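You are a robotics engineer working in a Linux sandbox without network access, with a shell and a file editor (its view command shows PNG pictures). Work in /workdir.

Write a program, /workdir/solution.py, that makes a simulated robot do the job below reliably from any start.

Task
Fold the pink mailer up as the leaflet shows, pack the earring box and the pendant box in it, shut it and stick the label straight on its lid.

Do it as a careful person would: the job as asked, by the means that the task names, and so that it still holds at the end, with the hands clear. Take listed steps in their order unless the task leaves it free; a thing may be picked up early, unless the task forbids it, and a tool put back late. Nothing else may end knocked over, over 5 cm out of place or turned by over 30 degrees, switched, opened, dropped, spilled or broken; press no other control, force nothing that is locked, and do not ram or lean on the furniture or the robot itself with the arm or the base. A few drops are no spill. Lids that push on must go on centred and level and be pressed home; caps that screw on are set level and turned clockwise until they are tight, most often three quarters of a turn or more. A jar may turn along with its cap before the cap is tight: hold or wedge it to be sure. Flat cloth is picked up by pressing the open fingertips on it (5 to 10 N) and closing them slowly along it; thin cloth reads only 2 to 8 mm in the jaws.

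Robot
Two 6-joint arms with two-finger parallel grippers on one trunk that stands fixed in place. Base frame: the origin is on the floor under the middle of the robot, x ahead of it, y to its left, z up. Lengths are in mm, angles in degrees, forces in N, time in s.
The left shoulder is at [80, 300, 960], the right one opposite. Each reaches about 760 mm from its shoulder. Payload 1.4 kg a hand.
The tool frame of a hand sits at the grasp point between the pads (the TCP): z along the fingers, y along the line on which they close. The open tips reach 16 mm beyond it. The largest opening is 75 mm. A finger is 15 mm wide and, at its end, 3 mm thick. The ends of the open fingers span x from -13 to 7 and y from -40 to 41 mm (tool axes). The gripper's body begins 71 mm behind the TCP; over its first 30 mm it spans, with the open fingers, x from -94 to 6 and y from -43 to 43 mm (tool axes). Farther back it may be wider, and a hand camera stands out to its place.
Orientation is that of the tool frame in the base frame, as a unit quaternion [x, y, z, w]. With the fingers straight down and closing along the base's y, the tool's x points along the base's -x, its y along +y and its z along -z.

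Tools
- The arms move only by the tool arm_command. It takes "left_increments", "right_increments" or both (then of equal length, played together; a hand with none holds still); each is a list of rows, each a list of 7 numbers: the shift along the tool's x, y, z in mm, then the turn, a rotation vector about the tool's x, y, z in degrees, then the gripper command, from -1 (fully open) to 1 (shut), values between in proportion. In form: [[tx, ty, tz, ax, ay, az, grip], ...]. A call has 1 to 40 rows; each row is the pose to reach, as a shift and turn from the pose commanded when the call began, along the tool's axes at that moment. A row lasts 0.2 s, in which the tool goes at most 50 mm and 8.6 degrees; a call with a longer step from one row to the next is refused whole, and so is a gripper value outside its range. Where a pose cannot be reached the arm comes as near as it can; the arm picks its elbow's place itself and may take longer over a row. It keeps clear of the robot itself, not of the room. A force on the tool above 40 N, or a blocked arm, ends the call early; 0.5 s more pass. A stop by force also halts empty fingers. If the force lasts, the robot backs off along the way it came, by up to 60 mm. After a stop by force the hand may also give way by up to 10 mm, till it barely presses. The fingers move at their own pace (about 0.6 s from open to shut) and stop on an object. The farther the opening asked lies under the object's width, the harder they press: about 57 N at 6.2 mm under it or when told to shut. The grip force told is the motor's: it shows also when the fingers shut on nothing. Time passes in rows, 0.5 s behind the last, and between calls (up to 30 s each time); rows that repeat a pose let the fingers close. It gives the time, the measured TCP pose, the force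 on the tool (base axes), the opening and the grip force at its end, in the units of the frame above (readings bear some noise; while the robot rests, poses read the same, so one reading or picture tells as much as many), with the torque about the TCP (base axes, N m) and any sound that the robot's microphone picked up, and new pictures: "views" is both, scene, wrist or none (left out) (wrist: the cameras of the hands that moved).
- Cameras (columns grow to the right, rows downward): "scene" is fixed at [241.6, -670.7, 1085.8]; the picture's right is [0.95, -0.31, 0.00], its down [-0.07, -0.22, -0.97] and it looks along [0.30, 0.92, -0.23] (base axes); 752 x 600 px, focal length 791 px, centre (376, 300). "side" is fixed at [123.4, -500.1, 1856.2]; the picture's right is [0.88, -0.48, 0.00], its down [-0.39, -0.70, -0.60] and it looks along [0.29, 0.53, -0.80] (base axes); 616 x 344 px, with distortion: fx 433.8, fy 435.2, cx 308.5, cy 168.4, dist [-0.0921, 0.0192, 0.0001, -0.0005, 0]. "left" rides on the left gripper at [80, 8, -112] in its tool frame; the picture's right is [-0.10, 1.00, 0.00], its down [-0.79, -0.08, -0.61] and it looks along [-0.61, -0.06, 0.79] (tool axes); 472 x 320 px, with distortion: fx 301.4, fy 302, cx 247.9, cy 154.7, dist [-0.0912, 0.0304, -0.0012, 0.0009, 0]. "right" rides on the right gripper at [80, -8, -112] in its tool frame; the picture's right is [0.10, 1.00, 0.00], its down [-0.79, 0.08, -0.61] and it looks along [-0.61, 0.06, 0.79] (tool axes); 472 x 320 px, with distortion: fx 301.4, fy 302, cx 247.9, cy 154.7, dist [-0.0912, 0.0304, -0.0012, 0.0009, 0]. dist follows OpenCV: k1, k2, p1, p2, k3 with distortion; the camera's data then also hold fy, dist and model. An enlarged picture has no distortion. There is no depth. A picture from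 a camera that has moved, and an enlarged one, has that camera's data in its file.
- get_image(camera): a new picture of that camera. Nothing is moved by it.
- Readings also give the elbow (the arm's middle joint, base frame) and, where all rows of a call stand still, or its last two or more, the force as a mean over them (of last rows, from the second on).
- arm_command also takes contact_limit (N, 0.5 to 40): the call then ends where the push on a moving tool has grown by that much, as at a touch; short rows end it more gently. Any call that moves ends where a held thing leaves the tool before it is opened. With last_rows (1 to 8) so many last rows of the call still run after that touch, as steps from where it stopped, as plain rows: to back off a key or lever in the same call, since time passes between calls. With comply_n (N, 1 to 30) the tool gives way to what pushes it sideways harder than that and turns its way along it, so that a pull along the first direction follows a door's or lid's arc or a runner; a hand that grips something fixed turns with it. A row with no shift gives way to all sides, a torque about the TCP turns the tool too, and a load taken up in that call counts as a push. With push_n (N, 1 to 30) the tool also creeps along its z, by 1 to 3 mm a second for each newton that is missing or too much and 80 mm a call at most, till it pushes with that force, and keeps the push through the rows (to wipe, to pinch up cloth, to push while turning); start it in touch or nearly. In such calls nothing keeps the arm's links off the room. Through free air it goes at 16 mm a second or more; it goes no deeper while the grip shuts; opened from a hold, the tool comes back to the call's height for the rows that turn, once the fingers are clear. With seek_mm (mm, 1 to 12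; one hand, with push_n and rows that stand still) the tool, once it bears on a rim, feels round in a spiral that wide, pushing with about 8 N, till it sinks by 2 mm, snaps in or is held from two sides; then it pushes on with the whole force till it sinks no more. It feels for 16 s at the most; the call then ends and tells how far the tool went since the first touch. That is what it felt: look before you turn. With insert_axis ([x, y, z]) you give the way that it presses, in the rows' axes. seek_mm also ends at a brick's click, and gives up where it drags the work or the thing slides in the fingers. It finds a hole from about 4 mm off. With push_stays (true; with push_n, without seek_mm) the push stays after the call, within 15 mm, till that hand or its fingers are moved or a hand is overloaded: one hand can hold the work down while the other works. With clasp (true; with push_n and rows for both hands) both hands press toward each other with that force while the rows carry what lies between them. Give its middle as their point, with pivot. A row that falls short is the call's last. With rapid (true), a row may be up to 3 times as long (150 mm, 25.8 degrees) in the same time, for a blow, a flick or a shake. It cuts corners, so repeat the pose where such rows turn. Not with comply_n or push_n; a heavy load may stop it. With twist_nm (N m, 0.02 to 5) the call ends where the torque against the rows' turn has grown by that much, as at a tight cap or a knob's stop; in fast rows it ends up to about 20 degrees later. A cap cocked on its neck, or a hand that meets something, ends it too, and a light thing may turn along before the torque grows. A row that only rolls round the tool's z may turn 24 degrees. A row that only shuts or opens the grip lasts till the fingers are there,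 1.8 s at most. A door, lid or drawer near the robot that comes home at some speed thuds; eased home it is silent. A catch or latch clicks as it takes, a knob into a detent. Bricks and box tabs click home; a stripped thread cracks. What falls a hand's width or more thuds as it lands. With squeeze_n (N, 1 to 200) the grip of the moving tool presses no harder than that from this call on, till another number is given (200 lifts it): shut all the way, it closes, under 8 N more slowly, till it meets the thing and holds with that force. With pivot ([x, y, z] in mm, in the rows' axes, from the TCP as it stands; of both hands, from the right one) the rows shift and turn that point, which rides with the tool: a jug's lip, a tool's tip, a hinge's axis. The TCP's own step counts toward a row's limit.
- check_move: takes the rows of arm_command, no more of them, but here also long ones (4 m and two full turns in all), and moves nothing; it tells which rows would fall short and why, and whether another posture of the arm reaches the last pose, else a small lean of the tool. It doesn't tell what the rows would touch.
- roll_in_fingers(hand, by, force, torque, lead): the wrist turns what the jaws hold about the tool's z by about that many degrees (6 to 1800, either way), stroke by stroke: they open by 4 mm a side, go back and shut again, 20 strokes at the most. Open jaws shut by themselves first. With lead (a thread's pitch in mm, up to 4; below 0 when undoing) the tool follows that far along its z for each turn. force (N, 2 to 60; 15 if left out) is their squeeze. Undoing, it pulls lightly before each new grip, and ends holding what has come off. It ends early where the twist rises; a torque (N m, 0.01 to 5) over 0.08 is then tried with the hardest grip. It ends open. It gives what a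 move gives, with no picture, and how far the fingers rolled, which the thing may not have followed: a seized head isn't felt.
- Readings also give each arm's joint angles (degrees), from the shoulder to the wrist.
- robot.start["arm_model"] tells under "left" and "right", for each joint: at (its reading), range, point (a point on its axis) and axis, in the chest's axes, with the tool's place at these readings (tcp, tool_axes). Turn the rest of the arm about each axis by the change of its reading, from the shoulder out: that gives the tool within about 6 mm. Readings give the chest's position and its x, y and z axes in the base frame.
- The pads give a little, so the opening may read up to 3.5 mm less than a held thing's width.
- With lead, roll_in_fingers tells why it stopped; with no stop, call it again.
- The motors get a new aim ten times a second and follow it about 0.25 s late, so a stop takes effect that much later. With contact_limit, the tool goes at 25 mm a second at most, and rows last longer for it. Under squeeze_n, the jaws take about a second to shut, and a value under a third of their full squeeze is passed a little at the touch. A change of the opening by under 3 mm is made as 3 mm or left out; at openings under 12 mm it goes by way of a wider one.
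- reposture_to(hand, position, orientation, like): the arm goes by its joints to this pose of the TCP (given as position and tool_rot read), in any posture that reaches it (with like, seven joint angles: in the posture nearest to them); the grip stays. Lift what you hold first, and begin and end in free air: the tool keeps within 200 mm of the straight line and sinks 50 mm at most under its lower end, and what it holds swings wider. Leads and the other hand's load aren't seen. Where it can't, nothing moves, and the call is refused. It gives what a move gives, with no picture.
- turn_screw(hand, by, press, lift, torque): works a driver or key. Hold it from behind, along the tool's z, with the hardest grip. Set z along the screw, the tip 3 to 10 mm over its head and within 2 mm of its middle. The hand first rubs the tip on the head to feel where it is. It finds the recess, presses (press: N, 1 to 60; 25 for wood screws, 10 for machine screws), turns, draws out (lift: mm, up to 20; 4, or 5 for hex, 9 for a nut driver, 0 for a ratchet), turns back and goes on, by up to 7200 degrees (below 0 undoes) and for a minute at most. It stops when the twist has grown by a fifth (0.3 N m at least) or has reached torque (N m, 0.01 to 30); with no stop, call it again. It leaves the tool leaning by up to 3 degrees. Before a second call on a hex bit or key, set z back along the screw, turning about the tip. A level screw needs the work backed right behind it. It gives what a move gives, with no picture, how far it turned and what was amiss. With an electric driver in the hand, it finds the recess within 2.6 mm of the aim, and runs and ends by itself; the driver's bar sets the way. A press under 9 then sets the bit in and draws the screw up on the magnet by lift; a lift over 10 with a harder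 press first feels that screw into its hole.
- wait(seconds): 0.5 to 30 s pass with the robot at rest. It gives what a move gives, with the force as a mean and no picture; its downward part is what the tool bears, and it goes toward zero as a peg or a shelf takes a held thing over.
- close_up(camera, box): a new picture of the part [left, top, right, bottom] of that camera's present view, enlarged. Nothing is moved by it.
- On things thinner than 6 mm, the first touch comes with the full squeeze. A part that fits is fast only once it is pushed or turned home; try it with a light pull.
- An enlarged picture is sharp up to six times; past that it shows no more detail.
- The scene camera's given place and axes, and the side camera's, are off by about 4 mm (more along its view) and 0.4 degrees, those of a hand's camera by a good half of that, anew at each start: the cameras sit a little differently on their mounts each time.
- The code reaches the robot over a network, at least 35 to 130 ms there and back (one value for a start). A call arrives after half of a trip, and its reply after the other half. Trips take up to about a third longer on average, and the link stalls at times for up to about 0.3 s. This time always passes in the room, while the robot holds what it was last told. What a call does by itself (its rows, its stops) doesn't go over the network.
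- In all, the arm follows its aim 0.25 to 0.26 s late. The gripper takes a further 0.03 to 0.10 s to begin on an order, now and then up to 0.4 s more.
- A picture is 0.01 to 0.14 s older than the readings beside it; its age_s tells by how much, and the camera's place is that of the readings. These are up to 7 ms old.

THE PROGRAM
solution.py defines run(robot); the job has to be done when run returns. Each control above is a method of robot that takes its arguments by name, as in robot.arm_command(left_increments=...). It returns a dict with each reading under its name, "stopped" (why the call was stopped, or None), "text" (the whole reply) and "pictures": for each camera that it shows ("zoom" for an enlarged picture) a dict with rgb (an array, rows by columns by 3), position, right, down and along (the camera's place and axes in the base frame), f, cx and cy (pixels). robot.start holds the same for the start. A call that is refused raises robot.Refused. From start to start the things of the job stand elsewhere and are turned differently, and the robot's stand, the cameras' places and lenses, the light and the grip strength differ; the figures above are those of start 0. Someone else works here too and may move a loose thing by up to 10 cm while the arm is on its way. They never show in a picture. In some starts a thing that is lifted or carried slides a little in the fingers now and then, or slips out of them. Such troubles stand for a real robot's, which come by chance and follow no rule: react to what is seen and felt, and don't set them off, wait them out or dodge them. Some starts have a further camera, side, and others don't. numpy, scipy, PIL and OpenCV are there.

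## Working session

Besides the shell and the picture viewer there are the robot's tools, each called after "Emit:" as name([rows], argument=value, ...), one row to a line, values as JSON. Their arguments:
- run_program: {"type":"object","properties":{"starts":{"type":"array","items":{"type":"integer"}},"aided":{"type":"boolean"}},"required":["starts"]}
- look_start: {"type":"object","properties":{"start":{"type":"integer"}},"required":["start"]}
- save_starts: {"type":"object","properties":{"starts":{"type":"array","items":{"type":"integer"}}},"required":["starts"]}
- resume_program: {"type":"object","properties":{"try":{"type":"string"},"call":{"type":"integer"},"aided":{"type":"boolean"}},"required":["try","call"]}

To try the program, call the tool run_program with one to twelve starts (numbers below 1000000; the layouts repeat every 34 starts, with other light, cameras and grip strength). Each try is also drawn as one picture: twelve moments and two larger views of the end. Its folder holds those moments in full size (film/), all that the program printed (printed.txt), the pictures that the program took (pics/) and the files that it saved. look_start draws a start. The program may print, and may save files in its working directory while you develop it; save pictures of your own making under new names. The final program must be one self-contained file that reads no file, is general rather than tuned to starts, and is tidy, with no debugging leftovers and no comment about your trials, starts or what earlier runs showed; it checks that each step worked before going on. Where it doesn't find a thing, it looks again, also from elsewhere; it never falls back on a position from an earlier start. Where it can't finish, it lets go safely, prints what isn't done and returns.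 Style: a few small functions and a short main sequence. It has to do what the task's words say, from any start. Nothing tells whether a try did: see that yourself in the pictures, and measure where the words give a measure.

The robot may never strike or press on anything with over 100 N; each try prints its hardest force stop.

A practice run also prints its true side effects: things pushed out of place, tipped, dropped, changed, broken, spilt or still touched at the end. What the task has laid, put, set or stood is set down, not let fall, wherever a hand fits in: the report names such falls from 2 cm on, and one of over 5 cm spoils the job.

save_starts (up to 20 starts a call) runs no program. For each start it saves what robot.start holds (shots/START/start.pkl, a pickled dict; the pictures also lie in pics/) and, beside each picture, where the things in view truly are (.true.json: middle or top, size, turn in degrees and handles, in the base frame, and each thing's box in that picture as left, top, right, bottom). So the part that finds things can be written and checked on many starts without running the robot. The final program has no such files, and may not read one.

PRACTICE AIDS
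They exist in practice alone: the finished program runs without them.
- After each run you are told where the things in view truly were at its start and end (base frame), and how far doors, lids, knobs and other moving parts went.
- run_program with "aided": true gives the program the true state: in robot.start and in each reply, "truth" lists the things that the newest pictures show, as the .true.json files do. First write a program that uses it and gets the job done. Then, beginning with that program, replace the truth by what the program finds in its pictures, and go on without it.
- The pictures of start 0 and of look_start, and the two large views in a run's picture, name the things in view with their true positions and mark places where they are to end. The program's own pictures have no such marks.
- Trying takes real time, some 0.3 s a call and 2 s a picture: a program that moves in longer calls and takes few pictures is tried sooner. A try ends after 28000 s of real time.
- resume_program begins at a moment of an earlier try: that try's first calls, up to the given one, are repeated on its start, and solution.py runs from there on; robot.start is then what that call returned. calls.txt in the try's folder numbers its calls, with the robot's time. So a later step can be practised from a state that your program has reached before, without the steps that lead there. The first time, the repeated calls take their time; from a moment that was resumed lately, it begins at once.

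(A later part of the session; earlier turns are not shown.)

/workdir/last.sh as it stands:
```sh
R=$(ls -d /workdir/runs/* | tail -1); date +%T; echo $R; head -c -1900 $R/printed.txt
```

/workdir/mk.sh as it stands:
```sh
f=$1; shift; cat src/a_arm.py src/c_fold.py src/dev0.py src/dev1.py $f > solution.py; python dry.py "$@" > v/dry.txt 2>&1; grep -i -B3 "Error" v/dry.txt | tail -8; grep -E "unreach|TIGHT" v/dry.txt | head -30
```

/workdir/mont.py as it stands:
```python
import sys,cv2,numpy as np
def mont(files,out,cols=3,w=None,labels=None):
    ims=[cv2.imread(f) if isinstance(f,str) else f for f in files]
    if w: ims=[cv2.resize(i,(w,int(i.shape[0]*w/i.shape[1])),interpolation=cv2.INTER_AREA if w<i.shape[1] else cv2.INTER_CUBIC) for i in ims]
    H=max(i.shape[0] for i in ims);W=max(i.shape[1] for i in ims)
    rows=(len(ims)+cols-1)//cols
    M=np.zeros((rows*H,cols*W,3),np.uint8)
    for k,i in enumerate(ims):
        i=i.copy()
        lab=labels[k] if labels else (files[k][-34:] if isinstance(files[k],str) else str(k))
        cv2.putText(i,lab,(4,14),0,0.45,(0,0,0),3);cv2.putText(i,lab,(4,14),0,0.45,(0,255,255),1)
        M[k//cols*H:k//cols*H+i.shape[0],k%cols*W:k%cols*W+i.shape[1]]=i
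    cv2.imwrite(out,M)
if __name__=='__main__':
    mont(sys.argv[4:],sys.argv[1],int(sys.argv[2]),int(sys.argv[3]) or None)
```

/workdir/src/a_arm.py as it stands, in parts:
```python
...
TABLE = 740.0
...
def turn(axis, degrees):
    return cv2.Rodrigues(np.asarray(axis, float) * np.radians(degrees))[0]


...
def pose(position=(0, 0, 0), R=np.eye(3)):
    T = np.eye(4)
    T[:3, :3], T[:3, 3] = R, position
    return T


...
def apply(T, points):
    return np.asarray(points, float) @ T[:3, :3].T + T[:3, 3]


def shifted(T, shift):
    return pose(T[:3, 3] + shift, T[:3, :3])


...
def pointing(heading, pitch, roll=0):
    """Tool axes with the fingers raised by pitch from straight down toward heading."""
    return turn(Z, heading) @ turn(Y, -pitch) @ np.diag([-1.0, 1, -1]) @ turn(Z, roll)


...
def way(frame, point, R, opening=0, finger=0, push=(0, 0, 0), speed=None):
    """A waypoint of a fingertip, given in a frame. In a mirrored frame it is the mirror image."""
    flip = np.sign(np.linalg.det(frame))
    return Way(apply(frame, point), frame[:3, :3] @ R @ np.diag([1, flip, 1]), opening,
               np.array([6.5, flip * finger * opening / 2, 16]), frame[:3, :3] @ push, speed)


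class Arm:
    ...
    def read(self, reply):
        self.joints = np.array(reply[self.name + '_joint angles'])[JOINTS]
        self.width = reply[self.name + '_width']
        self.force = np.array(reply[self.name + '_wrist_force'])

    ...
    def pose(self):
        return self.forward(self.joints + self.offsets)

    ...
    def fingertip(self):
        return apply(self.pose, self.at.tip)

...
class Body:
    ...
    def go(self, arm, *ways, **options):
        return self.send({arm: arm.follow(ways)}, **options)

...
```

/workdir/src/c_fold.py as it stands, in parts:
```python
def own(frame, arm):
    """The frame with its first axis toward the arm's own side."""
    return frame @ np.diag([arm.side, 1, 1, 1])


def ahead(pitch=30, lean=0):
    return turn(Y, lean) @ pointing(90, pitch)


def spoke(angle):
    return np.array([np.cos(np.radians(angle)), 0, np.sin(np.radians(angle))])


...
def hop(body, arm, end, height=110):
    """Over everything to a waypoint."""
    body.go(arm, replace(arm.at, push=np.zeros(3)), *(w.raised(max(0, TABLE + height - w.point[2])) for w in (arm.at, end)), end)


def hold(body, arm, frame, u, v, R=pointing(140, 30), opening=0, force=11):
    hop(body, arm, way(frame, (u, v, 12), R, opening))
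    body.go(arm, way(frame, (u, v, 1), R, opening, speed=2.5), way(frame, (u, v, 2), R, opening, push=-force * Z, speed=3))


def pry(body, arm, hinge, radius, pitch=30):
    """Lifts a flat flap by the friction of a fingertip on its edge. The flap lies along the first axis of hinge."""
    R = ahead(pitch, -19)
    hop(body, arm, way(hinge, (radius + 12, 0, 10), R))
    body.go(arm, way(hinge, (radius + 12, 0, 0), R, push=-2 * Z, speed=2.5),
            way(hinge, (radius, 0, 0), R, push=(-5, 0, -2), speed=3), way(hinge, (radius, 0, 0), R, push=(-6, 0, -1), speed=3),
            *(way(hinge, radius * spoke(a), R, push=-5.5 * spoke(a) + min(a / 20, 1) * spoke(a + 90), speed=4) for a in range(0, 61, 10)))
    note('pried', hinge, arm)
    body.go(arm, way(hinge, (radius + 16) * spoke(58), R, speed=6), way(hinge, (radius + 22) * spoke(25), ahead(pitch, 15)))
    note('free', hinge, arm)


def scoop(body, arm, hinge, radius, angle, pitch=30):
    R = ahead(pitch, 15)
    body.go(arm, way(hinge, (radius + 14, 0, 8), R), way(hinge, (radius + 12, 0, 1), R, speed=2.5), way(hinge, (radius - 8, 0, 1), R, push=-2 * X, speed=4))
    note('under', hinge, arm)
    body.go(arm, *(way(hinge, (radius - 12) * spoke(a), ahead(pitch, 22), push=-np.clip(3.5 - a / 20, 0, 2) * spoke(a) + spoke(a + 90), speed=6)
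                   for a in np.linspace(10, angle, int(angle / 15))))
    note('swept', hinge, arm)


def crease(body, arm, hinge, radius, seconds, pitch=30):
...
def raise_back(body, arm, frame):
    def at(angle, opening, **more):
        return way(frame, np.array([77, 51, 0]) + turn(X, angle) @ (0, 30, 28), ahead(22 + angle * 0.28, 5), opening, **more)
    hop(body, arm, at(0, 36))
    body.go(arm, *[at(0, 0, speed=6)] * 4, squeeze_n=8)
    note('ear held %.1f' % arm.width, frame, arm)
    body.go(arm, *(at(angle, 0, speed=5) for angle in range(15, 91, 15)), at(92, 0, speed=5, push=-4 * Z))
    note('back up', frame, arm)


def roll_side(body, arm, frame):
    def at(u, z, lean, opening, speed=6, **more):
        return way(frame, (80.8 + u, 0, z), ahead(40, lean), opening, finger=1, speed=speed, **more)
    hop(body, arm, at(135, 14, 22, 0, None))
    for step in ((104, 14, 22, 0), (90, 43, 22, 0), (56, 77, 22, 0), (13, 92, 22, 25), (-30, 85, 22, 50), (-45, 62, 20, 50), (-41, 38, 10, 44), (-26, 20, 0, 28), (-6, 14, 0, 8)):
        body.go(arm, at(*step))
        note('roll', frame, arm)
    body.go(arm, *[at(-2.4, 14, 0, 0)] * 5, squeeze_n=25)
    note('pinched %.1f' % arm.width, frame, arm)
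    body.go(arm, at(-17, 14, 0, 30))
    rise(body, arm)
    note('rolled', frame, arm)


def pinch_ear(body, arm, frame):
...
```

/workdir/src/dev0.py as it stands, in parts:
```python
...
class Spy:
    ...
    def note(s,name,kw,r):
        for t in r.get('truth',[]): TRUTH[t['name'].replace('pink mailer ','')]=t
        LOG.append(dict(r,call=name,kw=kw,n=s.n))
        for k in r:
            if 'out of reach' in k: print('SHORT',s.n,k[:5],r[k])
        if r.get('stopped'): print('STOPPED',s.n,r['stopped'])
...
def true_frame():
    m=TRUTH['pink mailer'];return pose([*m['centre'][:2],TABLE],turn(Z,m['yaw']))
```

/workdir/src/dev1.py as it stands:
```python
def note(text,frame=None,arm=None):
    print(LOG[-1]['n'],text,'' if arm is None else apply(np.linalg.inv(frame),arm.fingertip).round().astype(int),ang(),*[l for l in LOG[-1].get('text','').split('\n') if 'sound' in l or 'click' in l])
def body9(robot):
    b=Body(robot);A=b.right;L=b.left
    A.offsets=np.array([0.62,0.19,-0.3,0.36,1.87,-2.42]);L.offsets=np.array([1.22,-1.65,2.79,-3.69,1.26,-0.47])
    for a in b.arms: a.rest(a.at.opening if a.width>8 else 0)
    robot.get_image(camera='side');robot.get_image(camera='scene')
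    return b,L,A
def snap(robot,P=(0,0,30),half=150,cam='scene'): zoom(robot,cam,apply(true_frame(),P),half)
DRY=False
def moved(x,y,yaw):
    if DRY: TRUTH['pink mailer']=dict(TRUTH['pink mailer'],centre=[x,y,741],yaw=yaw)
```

```bash
cd /workdir && python - <<'EOF'
s=open('src/c_fold.py').read()
s=s.replace("    R = ahead(pitch, -19)\n","    R = ahead(pitch, -7)\n")
s=s.replace("way(hinge, radius * spoke(a), R, push=-5.5 * spoke(a) + min(a / 20, 1) * spoke(a + 90), speed=4) for a in range(0, 61, 10)","way(hinge, radius * spoke(a), ahead(pitch, -7 - a / 3), push=-5.5 * spoke(a) + min(a / 20, 1) * spoke(a + 90), speed=4) for a in range(0, 55, 9)")
s=s.replace("(radius + 16) * spoke(58), R,","(radius + 16) * spoke(52), ahead(pitch, -20),")
s=s.replace("*[at(0, 0, speed=6)] * 4, squeeze_n=8)","*[at(0, 0, speed=60)] * 15, squeeze_n=4)").replace("(0, 30, 28)","(0, 32, 25)")
s=s.replace("*[at(-2.4, 14, 0, 0)] * 5, squeeze_n=25","*[at(-2.4, 14, 0, 0, 60)] * 8")
s=s.replace("(-6, 14, 0, 8)","(-10, 14, 0, 13)")
open('src/c_fold.py','w').write(s)
EOF
cat > e9.py <<'EOF'
def main(robot):
    b,L,A=body9(robot);S=lambda a:own(true_frame(),a)
    def park(a,v=0): hop(b,a,way(S(a),(190,v,120),ahead(30,0)))
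    def pries(arm,H,r,name,pitch=30):
        for k in range(3):
            pry(b,arm,S(arm)@H,r,pitch);robot.get_image(camera=arm.name)
            if TRUTH[name]['now']>8: break
    park(A)
    M=true_frame();hold(b,L,M,-150,0,ahead(20),0,4);b.go(L,way(M,(-125,78,2),ahead(20),push=(1,3,-4),speed=6),way(M,(-125,78,5),ahead(20),speed=6));moved(440,0,-88);note('drag')
    for arm,other in((A,L),(L,A)):
        park(arm,75);hold(b,other,S(other),62,25,pointing(150,35))
        H=pose((78.4,75,0));pries(arm,H,47.1,arm.name+' back ear');crease(b,arm,S(arm)@H,47.1,.5)
    park(L,40);park(A,-40);robot.get_image(camera='side')
    hold(b,L,S(L),45,35,pointing(165,42))
    H=pose((50,-51,0),turn(Z,-90))@np.diag([1,-1,1,1])
    pries(A,H,57.3,'front wall',38);crease(b,A,S(A)@H,57.3,8,38)
    for arm,other in((A,L),(L,A)):
        park(arm,-40);hold(b,other,S(other),62,25,pointing(160,35))
        pinch_ear(b,arm,S(arm))
        pries(arm,pose((141.2,22,0)),60.3,arm.name+' inner wall')
    park(L);park(A);snap(robot);robot.get_image(camera='side')
    hold(b,L,S(L),40,0,pointing(165,30))
    raise_back(b,A,S(A));snap(robot)
    roll_side(b,L,S(L));snap(robot)
EOF
sh mk.sh e9.py 9
```

```text
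TIGHT l:main367/hold/hop joint 7
TIGHT l:main382/roll_side/hop armsCmd 29
```

Emit:
run_program(starts=[9], aided=true)

```text
start 9: the program ran to its end; ended at 426 s after 122 calls; force stops 0; side effects: mailer right back ear is still touched; picture: runs/025_start9/film.png
truly, at the start (base frame, mm): pink mailer middle [398.0, 17.0, 741.0], turned -76.0 degrees; earring box middle [448.0, 272.0, 749.0], turned 8.0 degrees; pink mailer inside top [402.0, 18.0, 742.0], turned -76.0 degrees; pendant box middle [369.0, 354.0, 749.0], turned 118.0 degrees; label middle [578.0, -217.0, 802.0], turned -81.0 degrees; black clay slug middle [435.0, -420.0, 747.0], turned -90.0 degrees; white clay slug middle [435.0, -485.0, 747.0], turned -90.0 degrees; pink mailer left inner wall middle [355.0, 183.0, 741.0], turned to -0.0 degrees (shut 90.0, open 0.0); pink mailer left front ear middle [297.0, 95.0, 741.0], turned to -0.0 degrees (shut 90.0, open 0.0); pink mailer left wall top middle [363.0, 154.0, 741.0], turned to -0.0 degrees (shut 90.0, open 0.0); pink mailer left outer wall middle [370.0, 124.0, 741.0], turned to -0.0 degrees (shut 90.0, open 0.0); purple clay slug middle [505.0, -425.0, 747.0], turned -90.0 degrees; pink clay slug middle [505.0, -490.0, 747.0], turned -90.0 degrees; pink mailer left back ear middle [449.0, 134.0, 741.0], turned to 0.0 degrees (shut 90.0, open 0.0); pink mailer front wall middle [321.0, -3.0, 741.0], turned to 0.0 degrees (shut 90.0, open 0.0); daisy clay bead middle [435.0, 370.0, 748.0], turned -90.0 degrees
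truly, at the end (base frame, mm): pink mailer middle [437.0, 2.0, 741.0], turned -76.0 degrees; earring box middle [448.0, 272.0, 749.0], turned 8.0 degrees; pink mailer inside top [441.0, 3.0, 742.0], turned -76.0 degrees; pendant box middle [369.0, 354.0, 749.0], turned 118.0 degrees; label middle [586.0, -211.0, 802.0], turned -58.0 degrees; pink mailer right back ear middle [520.0, -60.0, 773.0], turned to 84.9 degrees (shut 90.0, open 0.0); pink mailer right lid wing middle [603.0, -54.0, 791.0], turned to 0.3 degrees (shut 90.0, open 0.0); pink mailer right outer wall middle [463.0, -105.0, 741.0], turned to 0.2 degrees (shut 90.0, open 0.0); pink mailer back wall middle [512.0, 21.0, 754.0], turned to 27.5 degrees (shut 90.0, open 0.0); pink mailer right wall top middle [471.0, -135.0, 741.0], turned to -1.3 degrees (shut 90.0, open 0.0); pink mailer left back ear middle [482.0, 92.0, 773.0], turned to 94.9 degrees (shut 90.0, open 0.0); pink mailer lid middle [580.0, 37.0, 791.0], turned to -0.1 degrees (shut 90.0, open 0.0); pink mailer right inner wall middle [478.0, -164.0, 745.0], turned to 8.1 degrees (shut 90.0, open 0.0); pink mailer left outer wall middle [411.0, 109.0, 741.0], turned to 0.0 degrees (shut 90.0, open 0.0); pink mailer left wall top middle [404.0, 140.0, 741.0], turned to -0.0 degrees (shut 90.0, open 0.0); pink mailer right front ear middle [385.0, -114.0, 741.0], turned to 0.2 degrees (shut 90.0, open 0.0)
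truly, parts that move: pink mailer left inner wall turns from 90 (shut) to 0 (open) degrees: -0 at the start, -0 to 0.1 on the way, -0 at the end; pink mailer left front ear turns from 90 (shut) to 0 (open) degrees: -0 at the start, -0 to 1.4 on the way, 1.1 at the end; pink mailer left wall top turns from 90 (shut) to 0 (open) degrees: -0 at the start, -0 to -0 on the way, -0 at the end; pink mailer left outer wall turns from 90 (shut) to 0 (open) degrees: -0 at the start, -0 to 0.8 on the way, 0 at the end; pink mailer left back ear turns from 90 (shut) to 0 (open) degrees: 0 at the start, 0 to 172 on the way, 94.9 at the end; pink mailer front wall turns from 90 (shut) to 0 (open) degrees: 0 at the start, 0 to 0.1 on the way, 0.1 at the end; pink mailer right inner wall turns from 90 (shut) to 0 (open) degrees: -0 at the start, -0 to 29 on the way, 8.1 at the end; pink mailer right wall top turns from 90 (shut) to 0 (open) degrees: -0 at the start, -1.6 to 14 on the way, -1.3 at the end
 [-31  -4   3] M450,10,741,-86,0 lBE172 rBE95
34 creased [23  1 51] M450,10,741,-86,0 lBE95 rBE95
41 pried [ 0 -3 36] M458,9,741,-81,0 lBE95
42 free [73  0 34] M458,9,741,-81,0 lBE95 rBE95
45 pried [-1 -3 37] M465,9,741,-77,0 lBE95
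46 free [73  1 32] M465,9,741,-77,0 lBE95 rBE95
49 pried [-2 -3 37] M472,9,741,-71,0 lBE95
50 free [72  0 34] M472,9,741,-71,0 lBE95 rBE95
52 under [30  1 11] M472,9,741,-71,0 lBE95
53 swept [-42  -2  16] M472,9,741,-71,0 lBE95 rBE95
55 flat [-32  -3   0] M472,9,741,-71,0 lBE95 rBE95
56 creased [26 -1 61] M472,9,741,-71,0 lBE95
61 ear round [ 59 -21  30] M471,8,741,-71,0 lBE95 rBE95
63 ear pinched 0.0 [ 49 -50  22] M471,8,741,-71,0 lBE95 rBE95
65 ear free [100 -26 108] M471,8,741,-71,0 lBE95
67 pried [  5 -13  24] M471,8,741,-71,0 lBE95 rBE95
68 free [68  3 48] M471,8,741,-71,0 lBE95
71 pried [ 5 -8 28] M471,9,741,-71,0 lBE95 rBE95
72 free [67  2 45] M471,9,741,-71,0 lBE95
75 pried [41 -7 40] M469,10,741,-72,0 lBE95 rBE95 rT14 rI29
76 free [69  0 44] M469,10,741,-72,0 lBE95 rT-2 rI8
82 ear round [ 61 -22  27] M469,10,741,-72,0 lBE95 rBE95 rT-2 rI8
84 ear pinched 0.0 [ 50 -50  27] M469,10,741,-72,0 lBE95 rBE95 rT-2 rI8
86 ear free [ 99 -24 111] M469,10,741,-72,0 rBE95 rT-2 rI8
88 pried [ 3 -1 39] M469,10,741,-72,0 lBE94 rBE95 rT-2 rI8
89 free [76  0 35] M469,10,741,-72,0 rBE95 rT-2 rI8
92 pried [ 3  0 39] M469,10,741,-72,0 lBE94 rBE95 rT-1 rI8
93 free [75 -2 34] M469,10,741,-72,0 rBE95 rT-1 rI8
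96 pried [ 3  0 38] M469,9,741,-72,0 lBE94 rBE95 rT-1 rI8
97 free [76 -1 35] M469,9,741,-72,0 rBE95 rT-1 rI8
unreachable right [571.73 -37.58 850.  ] [25.82 70.29 21.03 65.48 88.34  9.17] 5.836138363819608
106 ear held 1.3 [78 85 23] M469,10,741,-72,0 lBE94 rBE86 rT-1
107 back up [91 39 37] M453,3,741,-81,0 B28 lFE1 lBE94 rBE83 lO1 rT-1
110 roll [183   1  15] M440,2,741,-77,0 B28 lBE94 rBE85 rT-1 rI8
111 roll [170   3  46] M439,2,741,-76,0 B28 lBE94 rBE85 rT-1 rI8
112 roll [136   2  79] M439,2,741,-76,0 B28 lBE94 rBE85 rT-1 rI8
113 roll [92  0 93] M439,2,741,-76,0 B28 lBE94 rBE85 rT-1 rI8
114 roll [51 -2 85] M439,2,741,-76,0 B28 lBE94 rBE85 rT-1 rI8
115 roll [36  1 62] M438,2,741,-76,0 B28 lFE1 lBE94 rBE85 rT-1 rI8
116 roll [37  1 41] M438,2,741,-76,0 B28 lFE1 lBE94 rBE85 rT-1 rI8
117 roll [51  1 22] M438,2,741,-76,0 B28 lFE1 lBE95 rBE85 rT-1
118 roll [73 -2 13] M438,2,741,-76,0 B28 lFE1 lBE95 rBE85 rT-1
119 pinched 0.0 [78  0 14] M438,2,741,-76,0 B28 lFE1 lBE95 rBE85 rT-1
121 rolled [ 64   0 109] M437,2,741,-76,0 B28 lBE95 rBE85 rT-1 rI8
```

```bash
cd /workdir && . ./last.sh; python mont.py v/a.png 3 500 $(ls $R/pics/*zoom*.png | tail -3)
```

```text
06:33:26
/workdir/runs/025_start9
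6 drag  M437,7,741,-83,0 
11 pried [-2 -7 24] M440,10,741,-79,0 rBE22
12 free [64  0 25] M440,10,741,-79,0 rBE22
14 under [43  4  6] M441,10,741,-79,0 rBE22
15 swept [-35   0  15] M441,10,741,-79,0 rBE161
17 flat [-32  -3   5] M441,10,741,-79,0 rBE172
18 creased [25 -1 47] M441,10,741,-79,0 rBE95
23 pried [-6 -2 27] M445,9,741,-81,0 rBE95
24 free [64 -1 28] M445,9,741,-81,0 rBE95
27 pried [-4 -4 27] M449,9,741,-85,0 lBE8 rBE95
28 free [63 -3 26] M449,9,741,-85,0 lBE8 rBE95
30 under [41  1  3] M449,9,741,-85,0 lBE7 rBE95
31 swept [-35  -2  15] M450,10,741,-86,0 lBE155 rBE95
33 flat [-31  -4   3] M450,10,741,-86,0 lBE172 rBE95
34 creased [23  1 51] M450,10,741,-86,0 lBE95 rBE95
41 pried [ 0 -3 36] M458,9,741,-81,0 lBE95
42 free [73  0 34] M458,9,741,-81,0 lBE95 rBE95
45 pried [-1 -3 37] M465,9,741,-77,0 lBE95
46 free [73  1 32] M465,9,741,-77,0 lBE95 rBE95
49 pried [-2 -3 37] M472,9,741,-71,0 lBE95
50 free [72  0 34] M472,9,741,-71,0 lBE95 rBE95
52 under [30  1 11] M472,9,741,-71,0 lBE95
53 swept [-42  -2  16] M472,9,741,-71,0 lBE95 rBE95
55 flat [-32  -3   0] M472,9,741,-71,0 lBE95 rBE95
56 creased [26 -1 61] M472,9,741,-71,0 lBE95
61 ear round [ 59 -21  30] M471,8,741,
```

View /workdir/v/a.png

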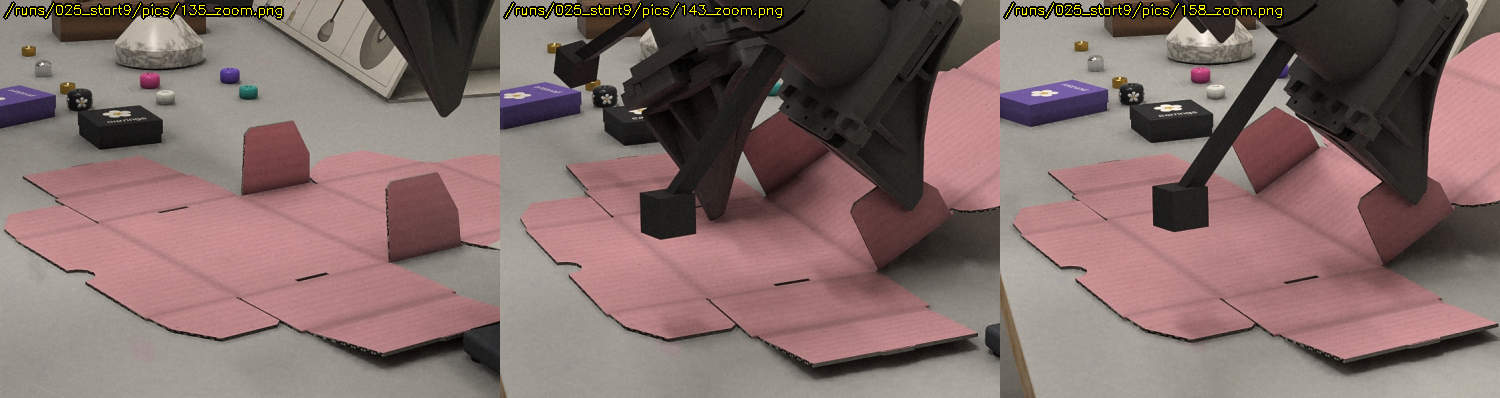

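```bash
cd /workdir && python - <<'EOF'
s=open('src/c_fold.py').read()
a=s.index('def pry(');b=s.index('def scoop')
s=s[:a]+'''def pry(body, arm, hinge, radius, pitch=30):
    """Lifts a flat flap by the friction of a fingertip on its edge. The flap lies along the first axis of hinge."""
    R = ahead(pitch, -18)
    hop(body, arm, way(hinge, (radius + 10, 0, 10), R))
    body.go(arm, way(hinge, (radius + 10, 0, -3), R, speed=2.5), way(hinge, (radius + 10, 0, -3), R, push=-2.4 * Z, speed=2.5))
    hinge = shifted(hinge, Z * (arm.fingertip[2] - TABLE))
    body.go(arm, way(hinge, (radius + 10, 0, 0), R, push=-1.5 * Z, speed=3), way(hinge, (radius - 2, 0, 0), R, push=(-6, 0, -1.5), speed=2))
    t = '%.1f %s' % (hinge[2, 3] - TABLE, apply(np.linalg.inv(hinge), arm.fingertip).round(1))
    body.go(arm, *(way(hinge, (radius - 2) * spoke(a), R, push=-5.5 * spoke(a) + min(a / 20, 0.7) * spoke(a + 90), speed=4) for a in range(0, 55, 9)))
    note('pried ' + t, hinge, arm)
    body.go(arm, way(hinge, (radius + 16) * spoke(52), R, speed=6), way(hinge, (radius + 22) * spoke(25), ahead(pitch, 15)))


'''+s[b:]
s=s.replace("    body.go(arm, *[at(0, 0, speed=60)] * 15","    body.go(arm, at(0, 13, speed=4))\n    body.go(arm, *[at(0, 0, speed=60)] * 15")
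open('src/c_fold.py','w').write(s)
s=open('e9.py').read()
s=s.replace("(-125,78,","(-160,70,").replace("pose((141.2,22,0))","pose((141.2,-22,0))").replace("S(other),62,25,pointing(160,35)","S(other),62,10,pointing(160,35)").replace("45,35,pointing(165,42)","25,40,pointing(175,42)").replace("pose((50,-51,0)","pose((35,-51,0)")
open('e9.py','w').write(s)
EOF
sh mk.sh e9.py 9
```

```text
TIGHT l:main369/hold/hop joint 7
TIGHT r:main376/pries/pry armsCmd 19
TIGHT r:main376/crease/scoop armsCmd 29
TIGHT r:main376/crease armsCmd 28
TIGHT l:main384/roll_side/hop armsCmd 29
```

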